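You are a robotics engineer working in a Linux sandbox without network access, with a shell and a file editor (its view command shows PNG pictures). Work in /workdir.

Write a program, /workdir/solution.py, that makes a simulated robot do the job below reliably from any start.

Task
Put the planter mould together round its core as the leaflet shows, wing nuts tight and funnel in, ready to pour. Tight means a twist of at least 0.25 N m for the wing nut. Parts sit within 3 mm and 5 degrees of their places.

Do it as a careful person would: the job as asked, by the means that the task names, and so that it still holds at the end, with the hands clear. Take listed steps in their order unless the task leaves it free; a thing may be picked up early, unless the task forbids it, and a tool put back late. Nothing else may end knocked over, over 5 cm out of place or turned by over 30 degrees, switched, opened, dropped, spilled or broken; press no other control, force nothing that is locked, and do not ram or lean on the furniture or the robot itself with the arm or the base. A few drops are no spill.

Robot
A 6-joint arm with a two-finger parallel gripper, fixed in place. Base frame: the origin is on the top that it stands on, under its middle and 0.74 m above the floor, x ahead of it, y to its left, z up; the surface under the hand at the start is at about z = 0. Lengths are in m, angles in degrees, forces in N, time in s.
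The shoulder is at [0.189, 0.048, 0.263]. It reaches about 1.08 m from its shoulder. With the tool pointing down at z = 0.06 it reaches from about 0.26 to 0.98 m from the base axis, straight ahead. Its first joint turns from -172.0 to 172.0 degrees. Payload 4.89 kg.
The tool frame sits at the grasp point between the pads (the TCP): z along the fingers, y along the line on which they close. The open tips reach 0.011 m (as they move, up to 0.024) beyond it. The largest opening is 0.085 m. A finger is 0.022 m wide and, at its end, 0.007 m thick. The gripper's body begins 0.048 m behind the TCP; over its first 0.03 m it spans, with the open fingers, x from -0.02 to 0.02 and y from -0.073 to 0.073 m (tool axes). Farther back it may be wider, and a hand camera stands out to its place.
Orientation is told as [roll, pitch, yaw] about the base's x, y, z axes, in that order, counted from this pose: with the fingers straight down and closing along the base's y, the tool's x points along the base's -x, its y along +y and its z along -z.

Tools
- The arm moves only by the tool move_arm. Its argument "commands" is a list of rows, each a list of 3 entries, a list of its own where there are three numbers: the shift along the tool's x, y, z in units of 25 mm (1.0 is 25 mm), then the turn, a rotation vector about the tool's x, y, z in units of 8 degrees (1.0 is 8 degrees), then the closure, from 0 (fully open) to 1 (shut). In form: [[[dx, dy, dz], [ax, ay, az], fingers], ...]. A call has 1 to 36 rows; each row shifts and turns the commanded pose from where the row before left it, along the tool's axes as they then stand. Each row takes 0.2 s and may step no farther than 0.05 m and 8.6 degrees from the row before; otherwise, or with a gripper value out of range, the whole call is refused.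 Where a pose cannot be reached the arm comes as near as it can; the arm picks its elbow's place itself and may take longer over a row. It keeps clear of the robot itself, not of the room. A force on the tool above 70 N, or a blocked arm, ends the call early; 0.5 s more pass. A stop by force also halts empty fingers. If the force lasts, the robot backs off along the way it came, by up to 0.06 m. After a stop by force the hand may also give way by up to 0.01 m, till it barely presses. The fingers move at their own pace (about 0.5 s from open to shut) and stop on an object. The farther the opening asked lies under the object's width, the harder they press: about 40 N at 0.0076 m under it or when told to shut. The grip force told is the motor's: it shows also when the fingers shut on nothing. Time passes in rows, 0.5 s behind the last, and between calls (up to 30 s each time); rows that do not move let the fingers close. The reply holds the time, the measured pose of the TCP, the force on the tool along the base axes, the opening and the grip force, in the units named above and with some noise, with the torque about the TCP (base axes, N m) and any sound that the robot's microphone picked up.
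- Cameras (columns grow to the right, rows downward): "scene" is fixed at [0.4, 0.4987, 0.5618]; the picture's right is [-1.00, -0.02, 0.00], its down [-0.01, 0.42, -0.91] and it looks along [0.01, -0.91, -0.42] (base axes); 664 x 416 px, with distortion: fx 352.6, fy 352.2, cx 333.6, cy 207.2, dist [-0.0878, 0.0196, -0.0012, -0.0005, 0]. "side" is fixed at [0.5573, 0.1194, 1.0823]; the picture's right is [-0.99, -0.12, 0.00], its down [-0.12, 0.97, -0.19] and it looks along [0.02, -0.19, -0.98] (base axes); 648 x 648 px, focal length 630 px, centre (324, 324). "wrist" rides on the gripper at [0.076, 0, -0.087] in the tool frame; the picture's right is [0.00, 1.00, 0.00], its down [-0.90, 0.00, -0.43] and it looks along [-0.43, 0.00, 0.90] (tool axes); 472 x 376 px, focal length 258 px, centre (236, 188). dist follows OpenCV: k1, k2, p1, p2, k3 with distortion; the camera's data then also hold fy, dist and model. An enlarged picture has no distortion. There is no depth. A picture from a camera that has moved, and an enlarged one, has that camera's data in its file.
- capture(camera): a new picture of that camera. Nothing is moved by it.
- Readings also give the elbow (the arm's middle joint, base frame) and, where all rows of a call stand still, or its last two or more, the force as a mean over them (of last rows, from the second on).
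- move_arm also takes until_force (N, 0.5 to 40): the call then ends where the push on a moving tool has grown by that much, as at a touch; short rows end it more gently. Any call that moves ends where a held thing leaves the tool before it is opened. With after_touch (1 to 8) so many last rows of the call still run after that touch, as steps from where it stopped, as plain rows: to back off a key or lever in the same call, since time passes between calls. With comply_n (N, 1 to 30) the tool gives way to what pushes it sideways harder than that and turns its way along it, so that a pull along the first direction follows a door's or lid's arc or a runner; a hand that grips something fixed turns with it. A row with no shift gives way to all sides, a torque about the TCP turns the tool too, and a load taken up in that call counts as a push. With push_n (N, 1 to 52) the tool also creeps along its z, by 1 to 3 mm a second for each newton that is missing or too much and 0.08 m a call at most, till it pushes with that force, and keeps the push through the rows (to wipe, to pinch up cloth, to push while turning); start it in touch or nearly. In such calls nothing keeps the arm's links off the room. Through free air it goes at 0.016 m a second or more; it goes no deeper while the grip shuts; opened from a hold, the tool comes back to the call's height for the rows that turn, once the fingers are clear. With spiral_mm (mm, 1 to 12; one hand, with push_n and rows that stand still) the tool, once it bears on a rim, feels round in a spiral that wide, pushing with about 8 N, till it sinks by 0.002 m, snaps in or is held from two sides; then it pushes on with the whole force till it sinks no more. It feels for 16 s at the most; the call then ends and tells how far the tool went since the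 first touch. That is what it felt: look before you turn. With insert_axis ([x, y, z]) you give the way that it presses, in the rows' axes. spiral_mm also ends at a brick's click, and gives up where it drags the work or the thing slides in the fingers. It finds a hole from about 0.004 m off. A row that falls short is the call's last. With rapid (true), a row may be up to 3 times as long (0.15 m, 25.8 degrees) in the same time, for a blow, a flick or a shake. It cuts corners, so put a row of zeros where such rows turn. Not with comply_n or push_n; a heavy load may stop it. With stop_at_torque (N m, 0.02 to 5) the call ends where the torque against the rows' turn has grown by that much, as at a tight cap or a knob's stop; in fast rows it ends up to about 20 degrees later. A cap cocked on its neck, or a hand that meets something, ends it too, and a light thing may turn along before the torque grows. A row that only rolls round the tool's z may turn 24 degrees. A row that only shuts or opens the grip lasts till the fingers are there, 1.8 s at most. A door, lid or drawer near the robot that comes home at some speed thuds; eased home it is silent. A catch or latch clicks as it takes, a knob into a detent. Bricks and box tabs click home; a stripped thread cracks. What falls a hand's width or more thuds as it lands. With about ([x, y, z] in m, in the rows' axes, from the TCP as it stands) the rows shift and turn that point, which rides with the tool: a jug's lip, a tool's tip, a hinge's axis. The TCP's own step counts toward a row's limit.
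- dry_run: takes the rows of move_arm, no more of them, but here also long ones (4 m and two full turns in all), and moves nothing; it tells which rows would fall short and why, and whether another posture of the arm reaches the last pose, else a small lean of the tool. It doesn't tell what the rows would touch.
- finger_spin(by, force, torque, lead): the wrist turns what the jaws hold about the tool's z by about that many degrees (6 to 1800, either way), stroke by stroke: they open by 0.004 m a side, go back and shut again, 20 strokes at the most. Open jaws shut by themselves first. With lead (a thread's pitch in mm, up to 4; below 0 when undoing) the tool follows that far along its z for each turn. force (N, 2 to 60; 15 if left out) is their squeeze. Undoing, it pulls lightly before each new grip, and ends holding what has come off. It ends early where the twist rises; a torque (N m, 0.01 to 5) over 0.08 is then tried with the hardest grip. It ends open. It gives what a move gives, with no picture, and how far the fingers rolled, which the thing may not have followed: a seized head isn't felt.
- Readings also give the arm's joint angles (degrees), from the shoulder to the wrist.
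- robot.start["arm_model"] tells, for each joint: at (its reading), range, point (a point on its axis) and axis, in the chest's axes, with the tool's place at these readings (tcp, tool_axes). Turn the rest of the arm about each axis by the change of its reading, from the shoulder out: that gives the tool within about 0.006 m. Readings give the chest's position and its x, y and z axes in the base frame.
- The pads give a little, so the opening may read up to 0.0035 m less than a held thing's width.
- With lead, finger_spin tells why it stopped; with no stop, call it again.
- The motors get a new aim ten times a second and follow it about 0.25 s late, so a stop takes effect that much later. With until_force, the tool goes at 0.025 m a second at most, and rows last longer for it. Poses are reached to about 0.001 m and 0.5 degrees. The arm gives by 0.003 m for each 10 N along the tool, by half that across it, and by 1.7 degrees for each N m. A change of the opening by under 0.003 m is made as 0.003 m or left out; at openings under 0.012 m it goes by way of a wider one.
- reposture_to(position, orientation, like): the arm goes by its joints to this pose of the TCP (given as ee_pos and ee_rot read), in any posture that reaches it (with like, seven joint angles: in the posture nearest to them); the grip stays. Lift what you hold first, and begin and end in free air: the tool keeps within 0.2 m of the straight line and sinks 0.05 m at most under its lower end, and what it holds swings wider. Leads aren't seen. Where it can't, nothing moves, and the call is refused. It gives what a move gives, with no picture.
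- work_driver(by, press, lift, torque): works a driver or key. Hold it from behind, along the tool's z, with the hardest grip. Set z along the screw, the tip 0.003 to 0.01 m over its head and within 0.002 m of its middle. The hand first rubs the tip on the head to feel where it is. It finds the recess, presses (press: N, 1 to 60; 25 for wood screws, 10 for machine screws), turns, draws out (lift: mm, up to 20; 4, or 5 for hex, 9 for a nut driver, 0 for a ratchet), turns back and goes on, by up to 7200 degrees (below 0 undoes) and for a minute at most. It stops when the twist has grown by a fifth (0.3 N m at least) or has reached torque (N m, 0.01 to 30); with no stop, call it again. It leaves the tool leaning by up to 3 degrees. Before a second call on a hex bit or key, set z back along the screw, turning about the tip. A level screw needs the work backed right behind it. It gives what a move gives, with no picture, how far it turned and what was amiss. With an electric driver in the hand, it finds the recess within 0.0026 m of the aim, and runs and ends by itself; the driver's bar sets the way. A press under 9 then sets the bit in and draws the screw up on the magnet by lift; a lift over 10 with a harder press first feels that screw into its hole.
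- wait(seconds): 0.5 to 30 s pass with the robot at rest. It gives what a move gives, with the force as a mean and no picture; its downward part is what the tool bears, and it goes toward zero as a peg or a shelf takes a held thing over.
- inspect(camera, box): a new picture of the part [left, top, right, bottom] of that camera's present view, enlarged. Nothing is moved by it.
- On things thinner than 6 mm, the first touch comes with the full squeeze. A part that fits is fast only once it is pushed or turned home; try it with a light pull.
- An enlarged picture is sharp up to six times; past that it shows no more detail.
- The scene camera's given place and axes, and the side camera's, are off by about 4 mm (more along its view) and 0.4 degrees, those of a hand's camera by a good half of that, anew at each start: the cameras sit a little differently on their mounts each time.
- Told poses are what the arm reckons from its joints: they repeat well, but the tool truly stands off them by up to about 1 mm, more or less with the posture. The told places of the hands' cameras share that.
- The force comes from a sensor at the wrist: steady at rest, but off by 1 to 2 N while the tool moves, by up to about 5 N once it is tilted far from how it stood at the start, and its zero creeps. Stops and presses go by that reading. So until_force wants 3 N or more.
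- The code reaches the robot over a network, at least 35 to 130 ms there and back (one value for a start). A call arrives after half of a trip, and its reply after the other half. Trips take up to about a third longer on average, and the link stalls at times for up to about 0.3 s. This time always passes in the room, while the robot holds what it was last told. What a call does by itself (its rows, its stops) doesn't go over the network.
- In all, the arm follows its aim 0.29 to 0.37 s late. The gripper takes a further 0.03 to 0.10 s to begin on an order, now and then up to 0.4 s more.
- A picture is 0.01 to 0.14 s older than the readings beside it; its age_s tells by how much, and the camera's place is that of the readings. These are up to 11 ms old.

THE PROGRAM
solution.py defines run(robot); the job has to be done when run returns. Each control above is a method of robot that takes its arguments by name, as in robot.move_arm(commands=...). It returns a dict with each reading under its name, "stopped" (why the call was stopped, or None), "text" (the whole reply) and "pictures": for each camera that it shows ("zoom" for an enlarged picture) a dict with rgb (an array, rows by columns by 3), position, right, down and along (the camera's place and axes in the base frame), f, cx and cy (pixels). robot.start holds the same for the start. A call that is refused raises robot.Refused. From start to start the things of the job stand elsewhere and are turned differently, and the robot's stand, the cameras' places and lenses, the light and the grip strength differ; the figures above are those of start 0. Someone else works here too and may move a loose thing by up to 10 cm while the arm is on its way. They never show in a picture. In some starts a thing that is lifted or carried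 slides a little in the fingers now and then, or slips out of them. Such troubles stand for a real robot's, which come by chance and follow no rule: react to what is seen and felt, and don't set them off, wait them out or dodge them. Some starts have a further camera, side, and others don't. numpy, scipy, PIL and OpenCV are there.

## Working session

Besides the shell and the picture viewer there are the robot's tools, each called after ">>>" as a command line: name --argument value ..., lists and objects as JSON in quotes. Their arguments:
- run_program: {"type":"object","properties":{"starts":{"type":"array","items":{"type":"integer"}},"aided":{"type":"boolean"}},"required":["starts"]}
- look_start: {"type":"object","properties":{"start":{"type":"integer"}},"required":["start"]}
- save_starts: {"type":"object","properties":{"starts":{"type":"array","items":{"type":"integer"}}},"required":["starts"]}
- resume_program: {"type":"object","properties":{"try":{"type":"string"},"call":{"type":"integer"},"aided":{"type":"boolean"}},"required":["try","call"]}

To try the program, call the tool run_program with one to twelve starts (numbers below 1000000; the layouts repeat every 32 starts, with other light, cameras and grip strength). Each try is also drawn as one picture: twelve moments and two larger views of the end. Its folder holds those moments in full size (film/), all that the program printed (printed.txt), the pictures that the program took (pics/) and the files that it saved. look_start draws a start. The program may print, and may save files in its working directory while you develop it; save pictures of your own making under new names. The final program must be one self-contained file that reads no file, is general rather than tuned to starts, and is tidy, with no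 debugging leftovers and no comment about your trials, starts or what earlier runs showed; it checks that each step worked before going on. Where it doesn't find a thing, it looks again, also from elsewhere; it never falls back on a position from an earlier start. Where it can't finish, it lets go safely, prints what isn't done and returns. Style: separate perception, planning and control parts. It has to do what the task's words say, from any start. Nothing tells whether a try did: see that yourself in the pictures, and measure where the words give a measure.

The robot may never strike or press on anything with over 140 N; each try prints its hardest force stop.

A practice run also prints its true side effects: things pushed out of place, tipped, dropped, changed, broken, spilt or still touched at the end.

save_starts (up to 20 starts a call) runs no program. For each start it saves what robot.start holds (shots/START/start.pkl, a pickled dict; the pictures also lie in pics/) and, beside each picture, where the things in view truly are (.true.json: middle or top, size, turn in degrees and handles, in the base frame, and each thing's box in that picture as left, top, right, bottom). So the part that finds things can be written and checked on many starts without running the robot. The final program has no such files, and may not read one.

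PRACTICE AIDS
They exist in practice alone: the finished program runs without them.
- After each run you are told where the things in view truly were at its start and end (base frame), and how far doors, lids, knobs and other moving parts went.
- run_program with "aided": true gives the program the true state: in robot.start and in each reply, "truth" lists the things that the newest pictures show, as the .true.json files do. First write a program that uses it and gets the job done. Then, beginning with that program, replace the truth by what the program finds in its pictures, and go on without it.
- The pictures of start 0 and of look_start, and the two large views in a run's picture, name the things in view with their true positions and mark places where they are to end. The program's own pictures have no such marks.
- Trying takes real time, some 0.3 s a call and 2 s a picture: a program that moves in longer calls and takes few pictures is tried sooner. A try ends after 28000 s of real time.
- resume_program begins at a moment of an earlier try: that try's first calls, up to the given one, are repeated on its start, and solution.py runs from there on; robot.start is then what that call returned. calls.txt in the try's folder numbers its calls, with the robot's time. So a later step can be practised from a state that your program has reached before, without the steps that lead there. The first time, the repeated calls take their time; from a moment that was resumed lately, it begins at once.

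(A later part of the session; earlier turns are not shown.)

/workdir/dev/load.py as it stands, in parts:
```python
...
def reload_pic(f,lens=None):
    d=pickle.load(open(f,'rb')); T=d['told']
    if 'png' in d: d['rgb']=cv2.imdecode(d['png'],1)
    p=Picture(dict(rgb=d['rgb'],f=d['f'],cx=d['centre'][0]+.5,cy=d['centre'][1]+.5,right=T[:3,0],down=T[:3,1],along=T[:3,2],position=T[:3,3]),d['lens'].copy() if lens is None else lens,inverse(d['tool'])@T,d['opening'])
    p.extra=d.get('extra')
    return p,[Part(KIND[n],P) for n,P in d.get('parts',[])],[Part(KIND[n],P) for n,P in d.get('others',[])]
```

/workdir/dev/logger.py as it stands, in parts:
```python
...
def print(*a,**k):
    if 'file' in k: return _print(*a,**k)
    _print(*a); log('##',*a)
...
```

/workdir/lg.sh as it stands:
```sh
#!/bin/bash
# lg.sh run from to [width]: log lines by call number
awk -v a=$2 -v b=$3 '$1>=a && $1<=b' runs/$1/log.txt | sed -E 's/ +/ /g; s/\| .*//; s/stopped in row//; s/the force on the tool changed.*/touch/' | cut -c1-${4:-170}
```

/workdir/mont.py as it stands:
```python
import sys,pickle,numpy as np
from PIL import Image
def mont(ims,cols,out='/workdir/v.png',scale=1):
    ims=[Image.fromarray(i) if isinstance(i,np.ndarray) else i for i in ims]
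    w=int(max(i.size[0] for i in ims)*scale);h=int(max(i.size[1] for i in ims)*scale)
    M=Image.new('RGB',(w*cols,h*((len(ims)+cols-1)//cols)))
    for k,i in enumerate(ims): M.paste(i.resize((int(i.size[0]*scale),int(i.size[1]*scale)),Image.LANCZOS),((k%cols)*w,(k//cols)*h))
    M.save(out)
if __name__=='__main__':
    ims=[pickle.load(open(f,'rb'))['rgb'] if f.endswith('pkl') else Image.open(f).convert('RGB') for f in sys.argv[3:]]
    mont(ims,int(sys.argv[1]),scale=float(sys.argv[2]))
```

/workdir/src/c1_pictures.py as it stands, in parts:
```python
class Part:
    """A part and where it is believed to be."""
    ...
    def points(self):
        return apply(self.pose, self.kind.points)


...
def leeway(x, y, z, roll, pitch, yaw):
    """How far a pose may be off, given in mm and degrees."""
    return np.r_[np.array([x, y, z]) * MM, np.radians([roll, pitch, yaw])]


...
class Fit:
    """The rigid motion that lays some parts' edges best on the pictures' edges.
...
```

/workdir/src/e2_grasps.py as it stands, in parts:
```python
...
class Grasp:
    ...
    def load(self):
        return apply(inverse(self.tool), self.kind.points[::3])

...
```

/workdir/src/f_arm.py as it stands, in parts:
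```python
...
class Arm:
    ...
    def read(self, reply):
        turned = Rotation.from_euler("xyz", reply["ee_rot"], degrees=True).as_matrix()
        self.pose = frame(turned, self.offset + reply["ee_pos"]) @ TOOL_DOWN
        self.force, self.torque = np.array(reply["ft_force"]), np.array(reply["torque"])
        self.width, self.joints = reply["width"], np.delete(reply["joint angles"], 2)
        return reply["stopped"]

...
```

View /workdir/v.png

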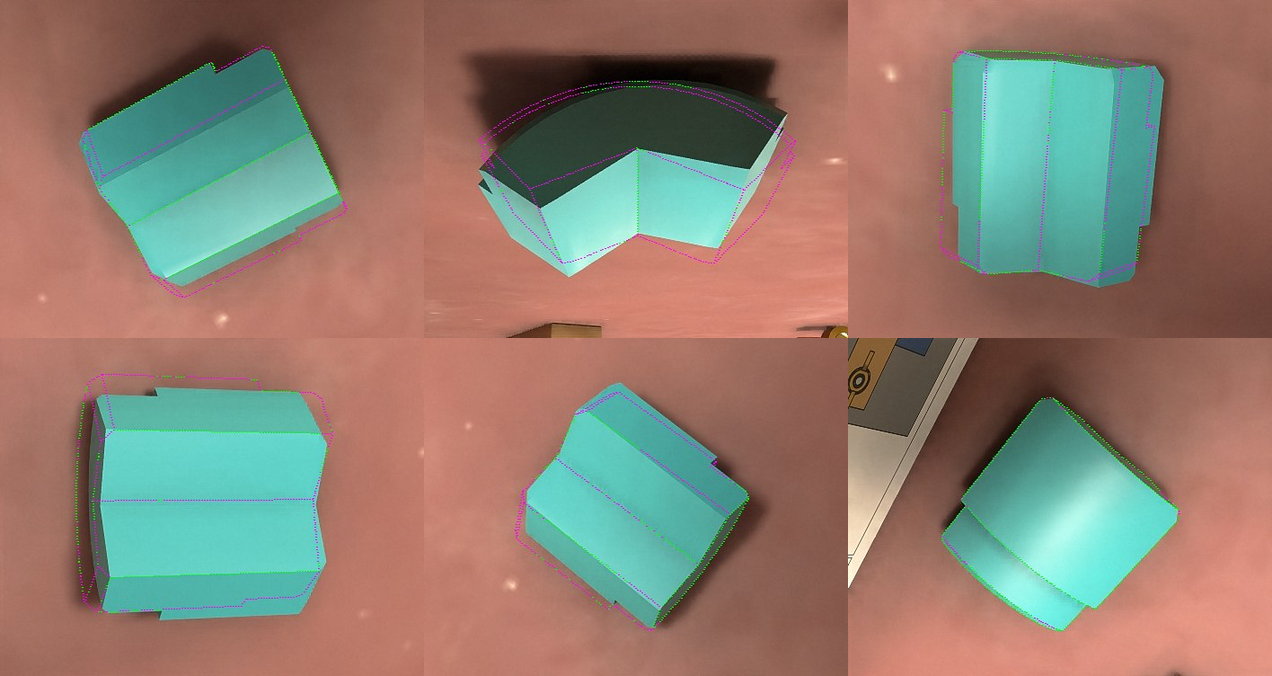

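```bash
cd /workdir && n=$(grep -m1 "ADVANCE wing" runs/018_start1/log.txt | awk '{print $1}'); ./lg.sh 018_start1 $n $((n+112)) 150 | grep -v "observe \|observed\| see \|: 8}.*[0-9] $"
```

```text
 278 374 42 fit o127 confirm clam 0.89 [-0.4 -0.2 0.5 -0.1 -0.1 0.1]
 278 374 42 == ADVANCE wing nut
 281 376 42 rec o129 0.60 wing@708,-343,8 y166 r1 like 0.91
 281 376 43 plan width 42 slant 41 tilt 56>41 stage wing@720,-280,12 y150 r0 effort 73
 284 388 43 fit o131 pick wing 0.54/0.55 [ 0.1 0.4 -0.5 0. -0. 0.8]
 287 393 43 mv 1 z23.6 off [ 0.4 -0.3 1.1 -0.2 0.2 -0.2] F [ 1.1 -1.1 -0.6] Tz -0.15 w41.7 q6 -105 
 291 400 43 fit o132 held wing 0.65/0.79 [ -1.4 0.3 -0.7 0.8 0.4 -14.8]
 292 401 43 mv 3 z35.1 off [ 0. -0.5 0.4 0.1 0.1 0. ] F [-1.3 1. 0.3] Tz -0.17 w41.7 q6 -129 
 293 404 43 mv 7 {'until_force': 5} z25.7 off [ 0.4 -0.9 0. -0.2 -0. 0.1] F [-1.1 0.9 0.7] Tz -0.15 w41.7 q6 -129 STOP  7: touch
 294 405 43 mv 1 z25.6 off [ 0.4 -0.8 -0.1 -0.2 -0. 0.1] F [-1.1 1.2 0.5] Tz -0.15 w56.0 q6 -129 
 295 406 43 == ADVANCE wing nut
 298 411 43 rec o133 0.48 wing@719,-281,11 y150 r0 like 0.60
 298 411 44 plan width 42 slant 0 tilt 0>0 final effort 12
 300 415 44 fit o135 pick wing 0.79/0.78 [ 0.5 0.2 -0.4 0. 0. -0.1]
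 303 421 44 mv 1 z28.0 off [ 0.8 -0.5 -0.3 -0.2 0.1 0. ] F [-0.3 0.5 0.6] Tz -0.01 w42.0 q6 -94 
 307 427 44 fit o136 held wing 0.73/0.75 [ 0.6 1.3 -0.8 -1. 0.1 0.1]
 308 427 44 fit o137 both plat 0.80/0.84 [ 0.3 0.7 -0.1 0. 0. -0.1]
 309 429 44 mv 1 z170.2 off [ 0.2 -0.3 -1.1 -0. 0. 0.1] F [ 0. 0.6 -0.5] Tz -0.03 w42.0 q6 -161 
 310 430 44 mv 1 z170.0 off [ 0.2 0.3 -1.2 -0.4 -0.2 -0.1] F [ 0.1 0.1 -0.3] Tz -0.04 w42.0 q6 -160 
 311 432 44 mv 8 {'until_force': 8} z157.3 off [ 0.6 1. -0.2 -0.4 0.1 -0.2] F [-0.3 0.1 -0.3] Tz 0.01 w42.0 q6 -160 STOP  8: touch
 311 432 44 lowered 8 [ 0.3 0.7 -0. -0. 0.2 -0.1]
 312 440 44 mv 35 {'stop_at_torque': 0.15} z155.8 off [-0.6 0.2 0.7 -0.1 0.3 -0.2] F [-4.9 -1.7 -2.4] Tz 0.03 w42.0 q6 102 
 313 441 44 mv 1 z155.8 off [-0.7 0.2 0.7 -0.1 0.2 -0.2] F [-0.3 0.6 0. ] Tz -0.02 w53.5 q6 101 
 316 445 44 mv 1 z150.7 off [-1. 0.2 1.5 -0. 0.1 -0.3] F [-2.8 -1.1 0.9] Tz 0.01 w18.8 q6 10 
 317 446 44 mv 1 z150.6 off [-0.9 0.2 2.9 0. 0.2 -0.3] F [-5.5 0.9 3.6] Tz 0.01 w18.8 q6 10 
 318 448 44 mv 7 {'stop_at_torque': 0.15} z150.4 off [-1.2 0.3 2.7 -0.1 0.4 -0.3] F [-4.7 1.6 3.5] Tz 0.02 w18.8 q6 90 
 319 450 44 mv 1 z150.4 off [-1.2 0.3 2.7 -0.1 0.4 -0.3] F [0.4 0.2 0.4] Tz -0.02 w53.5 q6 90 
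 320 451 44 mv 1 z151.3 off [ 0.8 0.3 2.1 -0.4 0.1 -0.3] F [0.1 0.1 0. ] Tz -0.01 w53.5 q6 90 
 322 454 44 mv 1 z151.1 off [ 0.8 0.8 1.9 -0.3 0.1 0. ] F [-0.8 1.2 0.8] Tz -0.02 w18.8 q6 -90 
 323 455 44 mv 1 z151.1 off [ 0.8 0.8 3.4 -0.3 0.1 0. ] F [-0.5 1.2 2.6] Tz -0.02 w18.8 q6 -90 
 324 459 44 mv 16 {'stop_at_torque': 0.15} z150.6 off [-0.9 -0.3 2.9 -0.4 0.4 -0.6] F [-7.3 -1.3 3.3] Tz 0.02 w18.8 q6 90 
 325 461 44 mv 1 z150.5 off [-1. -0.3 2.8 -0.4 0.4 -0.7] F [0.1 0.3 0. ] Tz -0.01 w53.5 q6 91 
 326 462 44 mv 1 z150.4 off [ 0.4 0.6 1.2 -0.1 0.1 -0.2] F [-0.3 0.8 0. ] Tz -0.03 w53.5 q6 90 
 328 465 44 mv 1 z151.2 off [ 0.3 0.4 2. -0.3 0.1 -0.3] F [ 0.8 -1.3 0.7] Tz -0.02 w18.5 q6 -90 
 329 466 44 mv 1 z151.2 off [ 0.3 0.4 3.5 -0.3 0.1 -0.3] F [-0.4 0.6 5.4] Tz -0.02 w18.5 q6 -90 
 330 470 44 mv 15 {'stop_at_torque': 0.15} z150.6 off [ 0.4 0.3 2.9 -0.3 0.2 -0.3] F [ 0. -0.1 3.2] Tz 0.02 w18.5 q6 90 
 331 471 44 mv 1 z149.6 off [ 0.4 0.2 1.9 -0.3 0.2 -0.3] F [0.4 0.3 0.3] Tz -0.02 w54.3 q6 90 
 332 472 44 mv 1 z150.6 off [ 0.5 0.6 1.4 -0.3 0.2 -0.3] F [0.1 0.2 0.2] Tz -0.03 w54.3 q6 90 
 334 476 44 mv 1 z151.6 off [ 0.7 0.6 2.4 0.1 -0. -0.1] F [-0.1 0.3 1.5] Tz -0.02 w18.5 q6 -90 
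 335 476 44 mv 1 z151.6 off [ 0.7 0.6 3.9 0.1 -0. -0.1] F [-1. 1.5 5.9] Tz -0.03 w18.5 q6 -90 
 336 481 44 mv 16 {'stop_at_torque': 0.15} z151.0 off [-0. 0.4 3.3 -0.1 0. -0.2] F [-2.1 -1.8 2.7] Tz 0.03 w18.5 q6 90 
 337 482 44 mv 1 z151.0 off [-0. 0.5 3.3 -0.1 0. -0.2] F [0.1 0.3 0. ] Tz -0.02 w54.0 q6 90 
 338 483 44 mv 1 z151.0 off [ 0.2 0.7 1.8 -0.2 0.1 -0.2] F [0. 0.2 0.1] Tz -0.02 w54.0 q6 90 
 340 487 44 mv 1 z151.1 off [ 0.3 0.8 1.9 0. -0.2 -0.2] F [-0.1 0.4 0.4] Tz -0.04 w18.5 q6 -90 
 341 488 44 mv 1 z151.1 off [ 0.3 0.8 3.4 0. -0.2 -0.2] F [-0.8 1. 3.1] Tz -0.04 w18.5 q6 -90 
 342 493 44 mv 16 {'stop_at_torque': 0.15} z150.5 off [ 0.6 0.9 2.8 -0.1 0.2 -0.4] F [-0.1 1.5 2.7] Tz 0.03 w18.5 q6 90 
 343 494 44 mv 1 z149.3 off [ 0.6 0.7 1.6 -0. 0.2 -0.4] F [-0.2 0.3 0. ] Tz -0.01 w54.0 q6 90 
 344 495 44 mv 1 z151.3 off [ 0.7 0.6 2.1 -0.1 0.2 -0.4] F [-0.1 0.5 0.2] Tz -0.02 w54.0 q6 90 
 346 499 44 mv 1 z151.4 off [ 0.7 0.8 2.2 -0.3 -0.1 -0.1] F [-0.1 0.1 1. ] Tz -0.01 w17.9 q6 -90 
 347 500 44 mv 1 z151.4 off [ 0.7 0.8 3.7 -0.3 -0.1 -0.1] F [-0.6 1.1 5.1] Tz -0.01 w17.9 q6 -90 
 348 503 44 mv 15 {'stop_at_torque': 0.15} z150.8 off [ 0.4 0.6 3.1 -0.2 0.1 -0.3] F [0.2 0.7 2.5] Tz 0.03 w17.9 q6 90 
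 349 504 44 mv 1 z149.6 off [ 0.4 0.7 1.9 -0.2 0.1 -0.3] F [ 0.1 0.3 -0.2] Tz -0.02 w54.0 q6 90 
 350 505 44 mv 1 z150.9 off [ 0.2 0.6 1.7 -0.2 0.1 -0.3] F [-0.1 0.3 -0.4] Tz -0.02 w54.0 q6 90 
 352 509 44 mv 1 z151.8 off [ 0.2 0.4 2.6 -0.2 -0.3 -0.3] F [ 0.4 -0.2 1. ] Tz -0.04 w17.9 q6 -90 
 353 510 44 mv 1 z151.8 off [ 0.2 0.4 4.1 -0.2 -0.3 -0.3] F [-0.6 1.1 5.5] Tz -0.04 w17.9 q6 -90 
 354 514 44 mv 15 {'stop_at_torque': 0.15} z151.2 off [ 0.4 0.3 3.5 -0.1 0.3 -0.4] F [-0.7 2.3 5.3] Tz 0.00 w17.9 q6 90 
 355 516 44 mv 1 z151.2 off [ 0.4 0.3 3.5 -0.1 0.3 -0.4] F [-0.4 0.6 0.2] Tz -0.03 w53.5 q6 90 
 356 517 44 mv 1 z151.2 off [ 0.5 0.2 2. -0.1 0.3 -0.4] F [-0.3 0.7 0.1] Tz -0.05 w53.5 q6 90 
 358 520 44 mv 1 z151.2 off [ 0.6 0.5 2. -0.2 -0.2 -0.3] F [ 0. -0.1 0. ] Tz -0.03 w17.9 q6 -90 
 359 521 44 mv 1 z151.2 off [ 0.6 0.5 3.5 -0.2 -0.2 -0.3] F [-0.6 0.6 2.8] Tz -0.03 w17.9 q6 -90 
 360 525 44 mv 16 {'stop_at_torque': 0.15} z150.6 off [ 0.2 0.3 2.9 -0.1 0.4 -0.4] F [-2.4 -0.7 2.6] Tz 0.01 w17.9 q6 90 
 361 526 44 mv 1 z149.5 off [ 1. 0.9 1.8 -0.1 -0.3 -0.4] F [0.4 0.5 0.2] Tz -0.02 w53.5 q6 90 
 362 527 44 mv 1 z151.1 off [ 0.6 0.4 1.9 -0.1 -0.3 -0.4] F [0.3 0.4 0. ] Tz -0.02 w53.5 q6 90 
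 364 531 44 mv 1 z151.6 off [ 0.6 0.4 2.4 -0.3 0. -0.2] F [0.4 0.3 1.8] Tz -0.02 w17.6 q6 -90 
 365 532 44 mv 1 z151.6 off [ 0.6 0.4 3.9 -0.3 0. -0.2] F [-0.5 1.2 5.9] Tz -0.03 w17.6 q6 -90 
 366 536 44 mv 16 {'stop_at_torque': 0.15} z151.0 off [ 0.8 0.4 3.3 0. 0.1 -0.5] F [-0.4 0.8 3. ] Tz 0.03 w17.6 q6 90 
 367 537 44 mv 1 z149.8 off [ 0.9 0.5 2.1 0. 0.1 -0.5] F [0.2 0.5 0.6] Tz -0.03 w54.3 q6 90 
 368 538 44 mv 1 z150.8 off [ 0.7 0.3 1.6 0. 0.1 -0.5] F [0.1 0.2 0.2] Tz -0.03 w54.3 q6 90 
 370 542 44 mv 1 z150.8 off [ 0.6 0.6 1.6 -0.3 0. -0.2] F [0.6 0.3 0.2] Tz -0.03 w17.6 q6 -90 
 371 543 44 mv 1 z150.8 off [ 0.6 0.6 3.1 -0.3 0. -0.2] F [-0.2 1. 2.9] Tz -0.03 w17.6 q6 -90 
 372 547 44 mv 15 {'stop_at_torque': 0.15} z150.1 off [ 0.5 0.4 2.4 -0.1 0.2 -0.4] F [-0.3 0.6 3. ] Tz 0.03 w17.6 q6 90 
 373 548 44 mv 1 z149.2 off [ 0.6 0.4 1.5 -0.1 0.2 -0.4] F [-0.2 0.4 0.1] Tz -0.03 w54.3 q6 90 
 374 549 44 mv 1 z151.3 off [ 0.3 0.2 2.1 -0.1 0.2 -0.4] F [-0.3 0.2 -0.2] Tz -0.04 w54.3 q6 90 
 376 552 45 mv 1 z151.3 off [ 0.3 0.4 2.1 -0.2 -0.2 -0.1] F [ 0.5 -0.6 1.4] Tz -0.02 w17.1 q6 -90 
 377 553 45 mv 1 z151.3 off [ 0.3 0.4 3.6 -0.2 -0.2 -0.1] F [-0.5 0.7 5.6] Tz -0.02 w17.1 q6 -90 
 378 557 45 mv 16 {'stop_at_torque': 0.15} z150.5 off [ 0.7 0.4 2.8 -0.2 0.2 -0.3] F [0.2 1.2 3. ] Tz 0.01 w17.1 q6 90 
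 379 558 45 mv 1 z149.7 off [ 0.7 0.4 2. -0.2 0.2 -0.4] F [ 0.2 0.3 -0.3] Tz -0.01 w54.3 q6 90 
 380 559 45 mv 1 z150.7 off [ 0.8 0.3 1.5 -0.2 0.2 -0.4] F [ 0.4 0.4 -0.6] Tz -0.02 w54.3 q6 90 
 382 563 45 mv 1 z151.4 off [ 0.6 0.3 2.2 0. -0. -0.2] F [-0.1 0.9 1.3] Tz -0.04 w17.1 q6 -90 
 383 564 45 mv 1 z151.4 off [ 0.6 0.3 3.7 0. -0. -0.2] F [-1.1 1.7 5.9] Tz -0.03 w17.1 q6 -90 
 384 566 45 mv 16 {'stop_at_torque': 0.15} z151.6 off [0. 0. 0. 0. 0. 0.] F [0.1 0.1 0.7] Tz -0.21 w16.0 q6 -31 STOP  6: the torque grew by the amount
 385 567 45 mv 3 z151.8 off [ 0. 0. 0.2 -0.1 -0.1 0.7] F [-0.2 0. 0.4] Tz 0.11 w16.0 q6 -28 
 386 568 45 mv 3 z151.9 off [ 0. 0. 0.3 -0. 0. 0.9] F [0. 0. 0.3] Tz 0.17 w16.0 q6 -25 
 387 570 45 mv 3 z151.9 off [ 0. 0. 0.3 -0.1 0.1 0.9] F [-0.6 0.3 -0.4] Tz 0.16 w16.5 q6 -22 
 388 571 45 mv 3 z151.9 off [-0.1 0. 0.3 -0.1 0.1 1.2] F [-0.8 0.5 0.9] Tz 0.24 w16.5 q6 -18 
 389 572 45 mv 3 z151.9 off [-0.1 0.2 0.3 -0.1 0.1 1.2] F [-0.5 0.3 1. ] Tz 0.38 w16.5 q6 -15 
 390 574 45 mv 3 z151.9 off [-0.1 0.2 0.3 -0.1 0.1 1.3] F [-0.8 0. 0.3] Tz 0.46 w16.5 q6 -12 
```

```bash
cd /workdir && ./lg.sh 018_start1 391 500 150 | grep -v "observe \|observed\| see \|: 8}.*[0-9] $\|mv 1 \|stop_at"; ./lg.sh 018_start1 570 630 150 | grep -v "observe \|observed\| see \|: 8}.*[0-9] $"
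```

```text
 391 575 45 mv 3 z151.9 off [-0.1 0.2 0.3 -0. 0.2 1.5] F [-0.7 0.7 1.2] Tz 0.48 w16.5 q6 -8 
 394 578 45 fit o138 confirm wing 0.41/0.38 [-0.1 -1. -0.7 0.1 -0.1 1.2]
 394 578 45 == ADVANCE wing nut
 397 581 45 rec o139 0.79 wing@747,-461,8 y102 r1 like 0.92
 397 581 46 plan width 42 slant 97 tilt 0>0 stage wing@680,-360,8 y120 r1 effort 200
 399 585 46 fit o141 pick wing 0.82/0.84 [ 0.3 0.5 -0.4 0. -0. -0. ]
 406 596 46 fit o142 held wing 0.80/0.80 [ 0.8 -0.7 0.2 -1.1 0.1 -0.5]
 407 597 46 mv 3 z33.5 off [ 0.1 -1.5 -0.2 -0.2 -0. -0.3] F [-0.1 0.9 -0.2] Tz -0.04 w42.0 q6 -71 
 409 600 46 mv 7 {'until_force': 5} z23.1 off [ 0.1 -1.5 -0.1 -0.4 0. 0.2] F [-0.3 0.2 0.6] Tz -0.03 w42.0 q6 -72 STOP  7: touch
 411 603 46 == ADVANCE wing nut
 414 604 47 rec o143 0.55 wing@681,-362,8 y122 r1 like 0.83
 414 604 47 plan width 42 slant 45 tilt 52>45 stage wing@680,-360,12 y120 r0 effort 87
 416 608 48 fit o145 pick wing 0.55/0.54 [-0.5 0.2 -0.6 0. 0. 0.7]
 423 621 48 fit o146 held wing 0.67/0.74 [-0. -0.8 -0.7 -0.6 -0.3 14.3]
 424 623 48 mv 3 z43.2 off [0. 0. 0. 0. 0. 0.] F [-0.6 -1. 0.5] Tz 0.03 w41.7 q6 -67 STOP  3: the arm was blocked (forearm on something 
 425 624 48 mv 2 z47.9 off [0. 0. 0. 0. 0. 0.] F [-0.5 -1.4 0.4] Tz 0.07 w41.7 q6 -66 STOP  2: the arm was blocked (forearm on something 
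 426 625 48 mv 2 z50.3 off [0. 0. 0. 0. 0. 0.] F [-1. -1.1 -0.1] Tz 0.03 w41.7 q6 -65 STOP  2: the arm was blocked (forearm on something 
 427 627 48 mv 16 {'until_force': 5} z50.5 off [0. 0. 0. 0. 0. 0.] F [-1.2 -1.5 0.1] Tz 0.07 w41.7 q6 -65 STOP  7: the arm was blocked (forearm on som
 427 627 48 ## Trying again: the wing nut met something above the table.
 431 638 48 mv 11 {'until_force': 5} z23.2 off [-0.4 0.1 -0. 0. -0.1 -0. ] F [0.4 1. 0.5] Tz 0.07 w41.7 q6 -46 STOP  11: touch
 434 642 48 == ADVANCE wing nut
 437 644 48 rec o147 0.67 wing@679,-361,8 y121 r1 like 0.88
 437 644 49 plan width 42 slant 45 tilt 52>45 stage wing@680,-360,12 y120 r0 effort 87
 439 648 49 fit o149 pick wing 0.55/0.54 [ 0.2 0.5 -0.5 -0. 0. 1.4]
 446 660 50 fit o150 held wing 0.66/0.72 [ 1. -0.9 -0.7 0.1 -1. 9. ]
 450 666 50 mv 7 {'until_force': 5} z38.4 off [0. 0. 0. 0. 0. 0.] F [-0.3 -0.8 -0.3] Tz 0.00 w41.7 q6 -73 STOP  7: the arm was blocked (forearm on som
 450 666 50 ## Trying again: the wing nut met something above the table.
 454 677 50 mv 11 {'until_force': 5} z24.6 off [ 0.5 0.5 0.2 0. -0.2 0. ] F [0.6 1.2 0.3] Tz 0.05 w41.7 q6 -46 STOP  11: touch
 457 681 50 == ADVANCE wing nut
 460 687 50 rec o151 0.62 wing@680,-361,8 y124 r1 like 0.89
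 460 687 52 plan width 42 slant 97 tilt 0>0 stage wing@680,-360,8 y120 r1 effort 207
 462 695 52 fit o153 pick wing 0.59/0.60 [ 0.2 -0. -0.8 -0. -0. -2. ]
 468 704 52 fit o154 held wing 0.57/0.83 [ 0.5 -0.3 0. 12.3 6.9 -1.7]
 469 705 52 mv 3 z33.8 off [ 0.3 0.8 0.2 0. -0.2 -0.1] F [ 0.1 -0.8 0.3] Tz 0.01 w41.7 q6 -71 
 472 708 52 mv 7 {'until_force': 5} z28.2 off [-0.1 0.2 -0. -0. -0.2 -0.3] F [ 0.5 -0.5 1. ] Tz -0.02 w41.7 q6 -71 STOP  6: touch
 472 708 52 ## Trying again: the wing nut met something above the table.
 475 715 52 mv 11 {'until_force': 5} z23.0 off [ 0.2 -0.2 -0.1 -0.1 -0.2 0.1] F [0.2 0. 1.1] Tz -0.03 w41.7 q6 -73 STOP  11: touch
 478 720 52 == ADVANCE wing nut
 481 722 53 rec o155 0.46 wing@681,-362,8 y121 r1 like 0.81
 481 722 54 plan width 42 slant 45 tilt 52>45 stage wing@680,-360,12 y120 r0 effort 125
 483 727 54 fit o157 pick wing 0.56/0.55 [ 0.1 0. -0.8 -0. 0. 0.7]
 490 739 55 fit o158 held wing 0.67/0.73 [ 0.4 -0.1 -0.6 -0.1 -0.8 1.9]
 493 744 55 mv 7 {'until_force': 5} z24.2 off [ 0.3 -0.8 0.2 -0. -0. -0.2] F [-0.8 -1. 1.2] Tz 0.00 w41.7 q6 -82 STOP  7: touch
 495 746 55 == ADVANCE wing nut
 498 749 55 rec o159 0.58 wing@679,-362,11 y132 r0 like 0.70
 498 749 55 plan width 42 slant 0 tilt 0>0 final effort 12
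 500 751 56 fit o161 pick wing 0.79/0.80 [-0.7 1.1 -0.4 0. 0. -0.3]
 570 878 56 mv 1 z150.7 off [ 0.6 0.6 3.6 0.1 0.2 -0.2] F [-1.1 0.8 6. ] Tz -0.02 w17.9 q6 -90 
 571 882 56 mv 16 {'stop_at_torque': 0.15} z150.2 off [ 0.4 0.7 3.1 -0.1 -0.1 0. ] F [-0.2 0.6 6.1] Tz 0.02 w17.9 q6 90 
 572 884 56 mv 1 z150.1 off [ 0.4 0.8 3. -0.1 -0.1 0. ] F [0.1 0.3 0.3] Tz -0.03 w53.5 q6 90 
 573 884 56 mv 1 z150.1 off [ 0.5 0.7 1.5 -0.1 -0.1 0. ] F [0.1 0.3 0.2] Tz -0.02 w53.5 q6 90 
 575 888 56 mv 1 z150.4 off [ 0.7 0.7 1.8 0.2 0.1 -0.2] F [0. 0.5 1.5] Tz -0.03 w17.6 q6 -90 
 576 889 56 mv 1 z150.4 off [ 0.7 0.7 3.3 0.2 0.1 -0.2] F [-1.2 1.2 5.6] Tz -0.02 w17.6 q6 -90 
 577 893 56 mv 16 {'stop_at_torque': 0.15} z149.8 off [ 0.6 0.7 2.7 0.1 -0.1 -0.1] F [0. 0. 3.1] Tz 0.04 w17.6 q6 90 
 578 894 56 mv 1 z148.7 off [ 0.7 0.7 1.6 0.1 -0.1 -0.1] F [-0.1 0.2 0.3] Tz -0.02 w53.5 q6 90 
 579 895 56 mv 1 z149.9 off [ 0.4 0.7 1.3 0.1 -0.1 -0.1] F [-0.4 0.2 0. ] Tz -0.01 w53.5 q6 90 
 581 899 56 mv 1 z150.9 off [0.7 0.9 2.3 0.1 0.2 0. ] F [-0.3 0.3 1.3] Tz -0.03 w17.6 q6 -90 
 582 900 56 mv 1 z150.9 off [0.7 0.9 3.8 0.1 0.2 0. ] F [-1.3 1. 5.5] Tz -0.03 w17.6 q6 -90 
 583 904 56 mv 16 {'stop_at_torque': 0.15} z150.4 off [ 0.4 0.8 3.3 0.1 -0.1 -0.1] F [-0.6 0.7 5.6] Tz 0.04 w17.6 q6 90 
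 584 906 56 mv 1 z150.3 off [ 0.4 0.8 3.2 0.1 -0.1 -0.2] F [-0.2 0.6 -0.1] Tz 0.00 w54.3 q6 90 
 585 907 56 mv 1 z150.3 off [ 0.4 0.8 1.7 0.1 -0.1 -0.2] F [-0.3 0.6 -0.3] Tz 0.00 w54.3 q6 90 
 587 910 56 mv 1 z150.7 off [ 0.4 0.9 2.1 0.1 0.1 -0.1] F [0.2 0.3 1.3] Tz -0.03 w17.6 q6 -90 
 588 911 56 mv 1 z150.7 off [ 0.4 0.9 3.6 -0. 0. -0.1] F [-1. 1.2 5.3] Tz -0.02 w17.6 q6 -90 
 589 914 56 mv 15 {'stop_at_torque': 0.15} z150.8 off [0. 0. 0. 0. 0. 0.] F [ 0.2 -0.1 1. ] Tz -0.17 w16.0 q6 -4 STOP  8: the torque grew by the amoun
 590 915 56 mv 3 z150.7 off [ 0.1 -0.1 -0.1 -0. -0. 0.8] F [-0.1 0.4 0.4] Tz 0.13 w16.0 q6 -2 
 591 916 56 mv 3 z150.8 off [ 0. -0.1 0. -0.1 0.1 1. ] F [-0.5 0.3 0.5] Tz 0.20 w16.5 q6 2 
 592 918 56 mv 3 z150.8 off [ 0. 0. 0. -0.1 0.1 0.9] F [-0.4 1. -0.1] Tz 0.27 w16.5 q6 5 
 593 919 56 mv 3 z150.8 off [-0.1 0. 0. -0.2 0.1 1.3] F [-0.5 0.5 1. ] Tz 0.41 w16.5 q6 8 
 594 920 56 mv 3 z150.8 off [-0.1 0. 0. -0.2 0.2 1.3] F [-0.9 0.7 1.7] Tz 0.36 w16.5 q6 12 
 595 921 56 mv 3 z150.8 off [-0.1 0.1 0. -0.1 0.2 1.4] F [-1.4 0.5 0.8] Tz 0.41 w16.8 q6 15 
 596 923 56 mv 3 z150.8 off [-0.2 0. 0. 0.1 0.1 1.6] F [-0.8 0.6 1.9] Tz 0.58 w16.8 q6 18 
 597 924 56 mv 3 z150.9 off [-0.2 0. 0.1 0.1 0.2 1.7] F [-1.4 1. 4.9] Tz 0.59 w16.8 q6 22 
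 598 925 56 mv 1 z149.9 off [-0.1 0.2 -0.9 0.1 0.2 0.7] F [0. 0.4 0. ] Tz -0.02 w54.0 q6 23 
 600 927 56 fit o164 confirm wing 0.38/0.43 [ 0.6 -0.2 -0.8 0.3 0.2 1.1]
 600 927 56 == ADVANCE funnel
 603 931 57 rec o165 0.11 wing@348,143,8 y37 r1 like 0.53
 604 931 58 rec o166 0.95 funn@437,246,24 y0 r0 like 0.98
 604 931 59 plan width 52 slant 0 tilt 0>0 final effort 20
 606 936 59 fit o168 pick funn 0.98 [-0.2 -0.1 -0.1 0. 0. 0. ]
 609 942 59 mv 1 z53.9 off [ 0.7 0.3 0.1 -0.2 -0. 0.4] F [-0.1 0.4 0.5] Tz -0.01 w51.2 q6 76 
 614 952 61 fit o169 held funn 0.93 [-0.2 0.5 -0.1 0.1 -0.2 0. ]
 615 952 61 fit o170 both plat 0.77/0.76 [0.3 0.2 0.1 0. 0. 0.2]
 616 953 61 mv 1 z182.7 off [ 0.2 -0.5 0.2 -0.1 -0.3 0.1] F [0. 0.3 0.4] Tz -0.02 w51.2 q6 88 
 617 956 61 mv 12 {'until_force': 8} z161.6 off [-0.3 -0.9 -0.2 -0.3 -0.1 0.1] F [-0.1 0.3 1.1] Tz -0.02 w51.2 q6 89 STOP  12: touch
 617 956 61 lowered 8 [-0.6 -0.7 0.1 -0.3 0.1 0.1]
 618 958 61 mv 1 z161.6 off [-0.3 -0.9 -0.2 -0.3 -0.1 0.1] F [-0.3 0.4 0.5] Tz -0.01 w70.3 q6 89 
 620 959 61 fit o171 confirm funn 0.94 [-0.2 -0.8 0.1 -0. 0. 0. ]
 620 959 61 ## The mould is assembled, the wing nuts are tight and the funnel is in.
 621 962 61 end
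```

```bash
cd /workdir && python3 mont.py 4 0.7 runs/018_start1/o{131,132,133,136,138,164,145,146,153,154,155,170}_*.jpg
```

```text
(no output)
```

View /workdir/v.png

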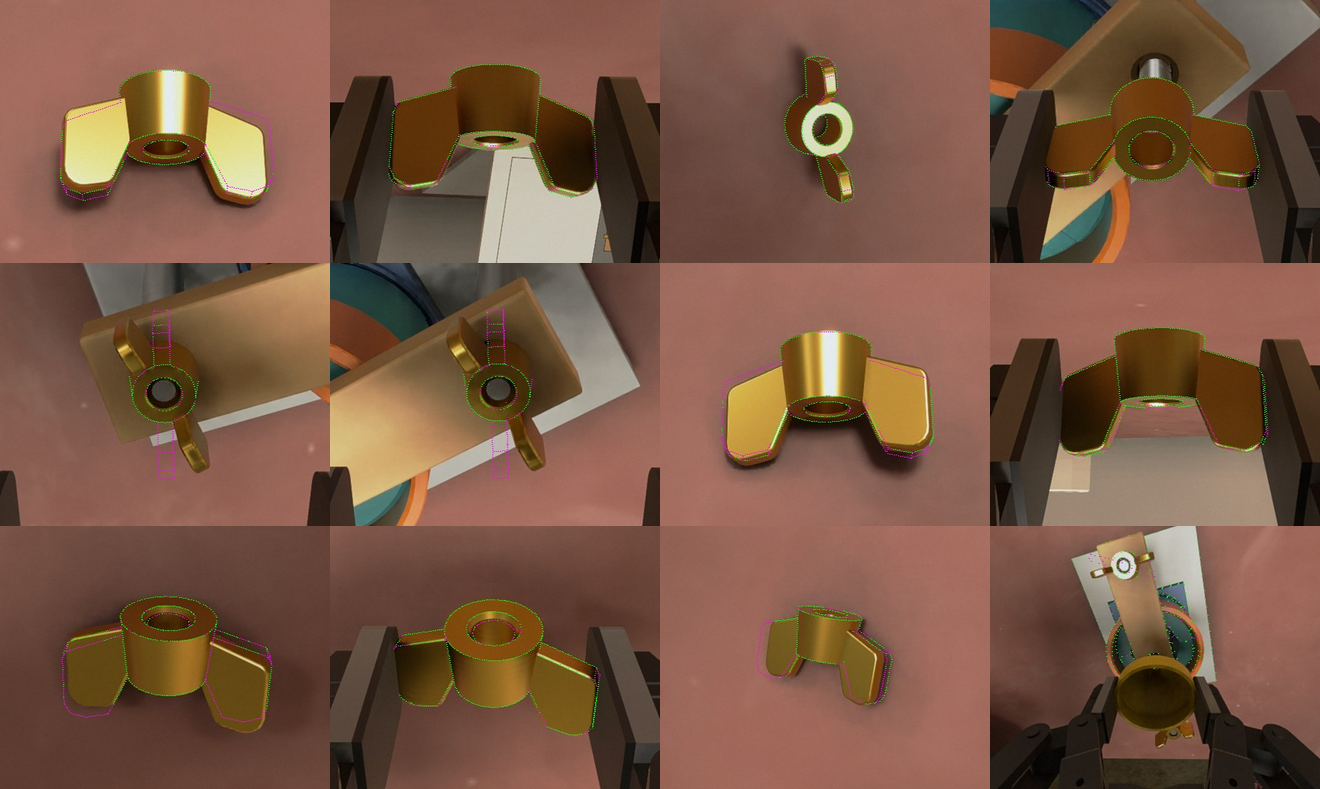

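```bash
cd /workdir && cat > t.py <<'E'
exec(open('dev/load.py').read())
for r,ns in (('018_start0',(118,121,125,173,72)),('018_start1',(129,139,143,147,151,155,131,141))):
  for n in ns:
    p,parts,others=reload_pic(glob.glob(f'runs/{r}/o{n:03d}_*.pkl')[0]); q=parts[0]
    f=Fit([q],[p],leeway(4,4,2,8,8,5),others); T=f.poses[0]; q2=Part(q.kind,T)
    print(n,q.kind.name,'%.2f'%f.score,'up in part',T[2,:3].round(3),'roll %.1f'%np.degrees(np.arctan2(T[2,1],T[2,0])),'tilt %.1f'%np.degrees(np.arccos(T[2,2])),'low %.1f'%(q2.points[:,2].min()*1e3))
E
python3 t.py
```

```text
Traceback (most recent call last):
  File "/workdir/t.py", line 4, in <module>
    p,parts,others=reload_pic(glob.glob(f'runs/{r}/o{n:03d}_*.pkl')[0]); q=parts[0]
                   ~~~~~~~~~~^^^^^^^^^^^^^^^^^^^^^^^^^^^^^^^^^^^^^^^^^^
  File "<string>", line 21, in reload_pic
KeyError: 'leaflet'
```

```bash
cd /workdir && ls && wc -l src/*.py
```

```text
P.pkl
P2.pkl
P3.pkl
build.py
dev
geo
lg.sh
m_scene0.png
m_scene1.png
m_side0.png
m_side1.png
mont.py
o1.txt
o2.txt
pics
plan_all.sh
runs
shots
solution.py
src
start0
t.py
t2.py
t_list.py
t_plan.py
truthlib.py
v.png
v1.png
v2.png
  164 src/a_geometry.py
  151 src/b_parts.py
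  285 src/c1_pictures.py
   94 src/c2_recognition.py
  204 src/c3_world.py
   81 src/d_kinematics.py
  146 src/e1_space.py
  171 src/e2_grasps.py
   66 src/e3_seats.py
  114 src/f_arm.py
  112 src/g1_scout.py
  201 src/g2_hand.py
  114 src/h_job.py
 1903 total
```

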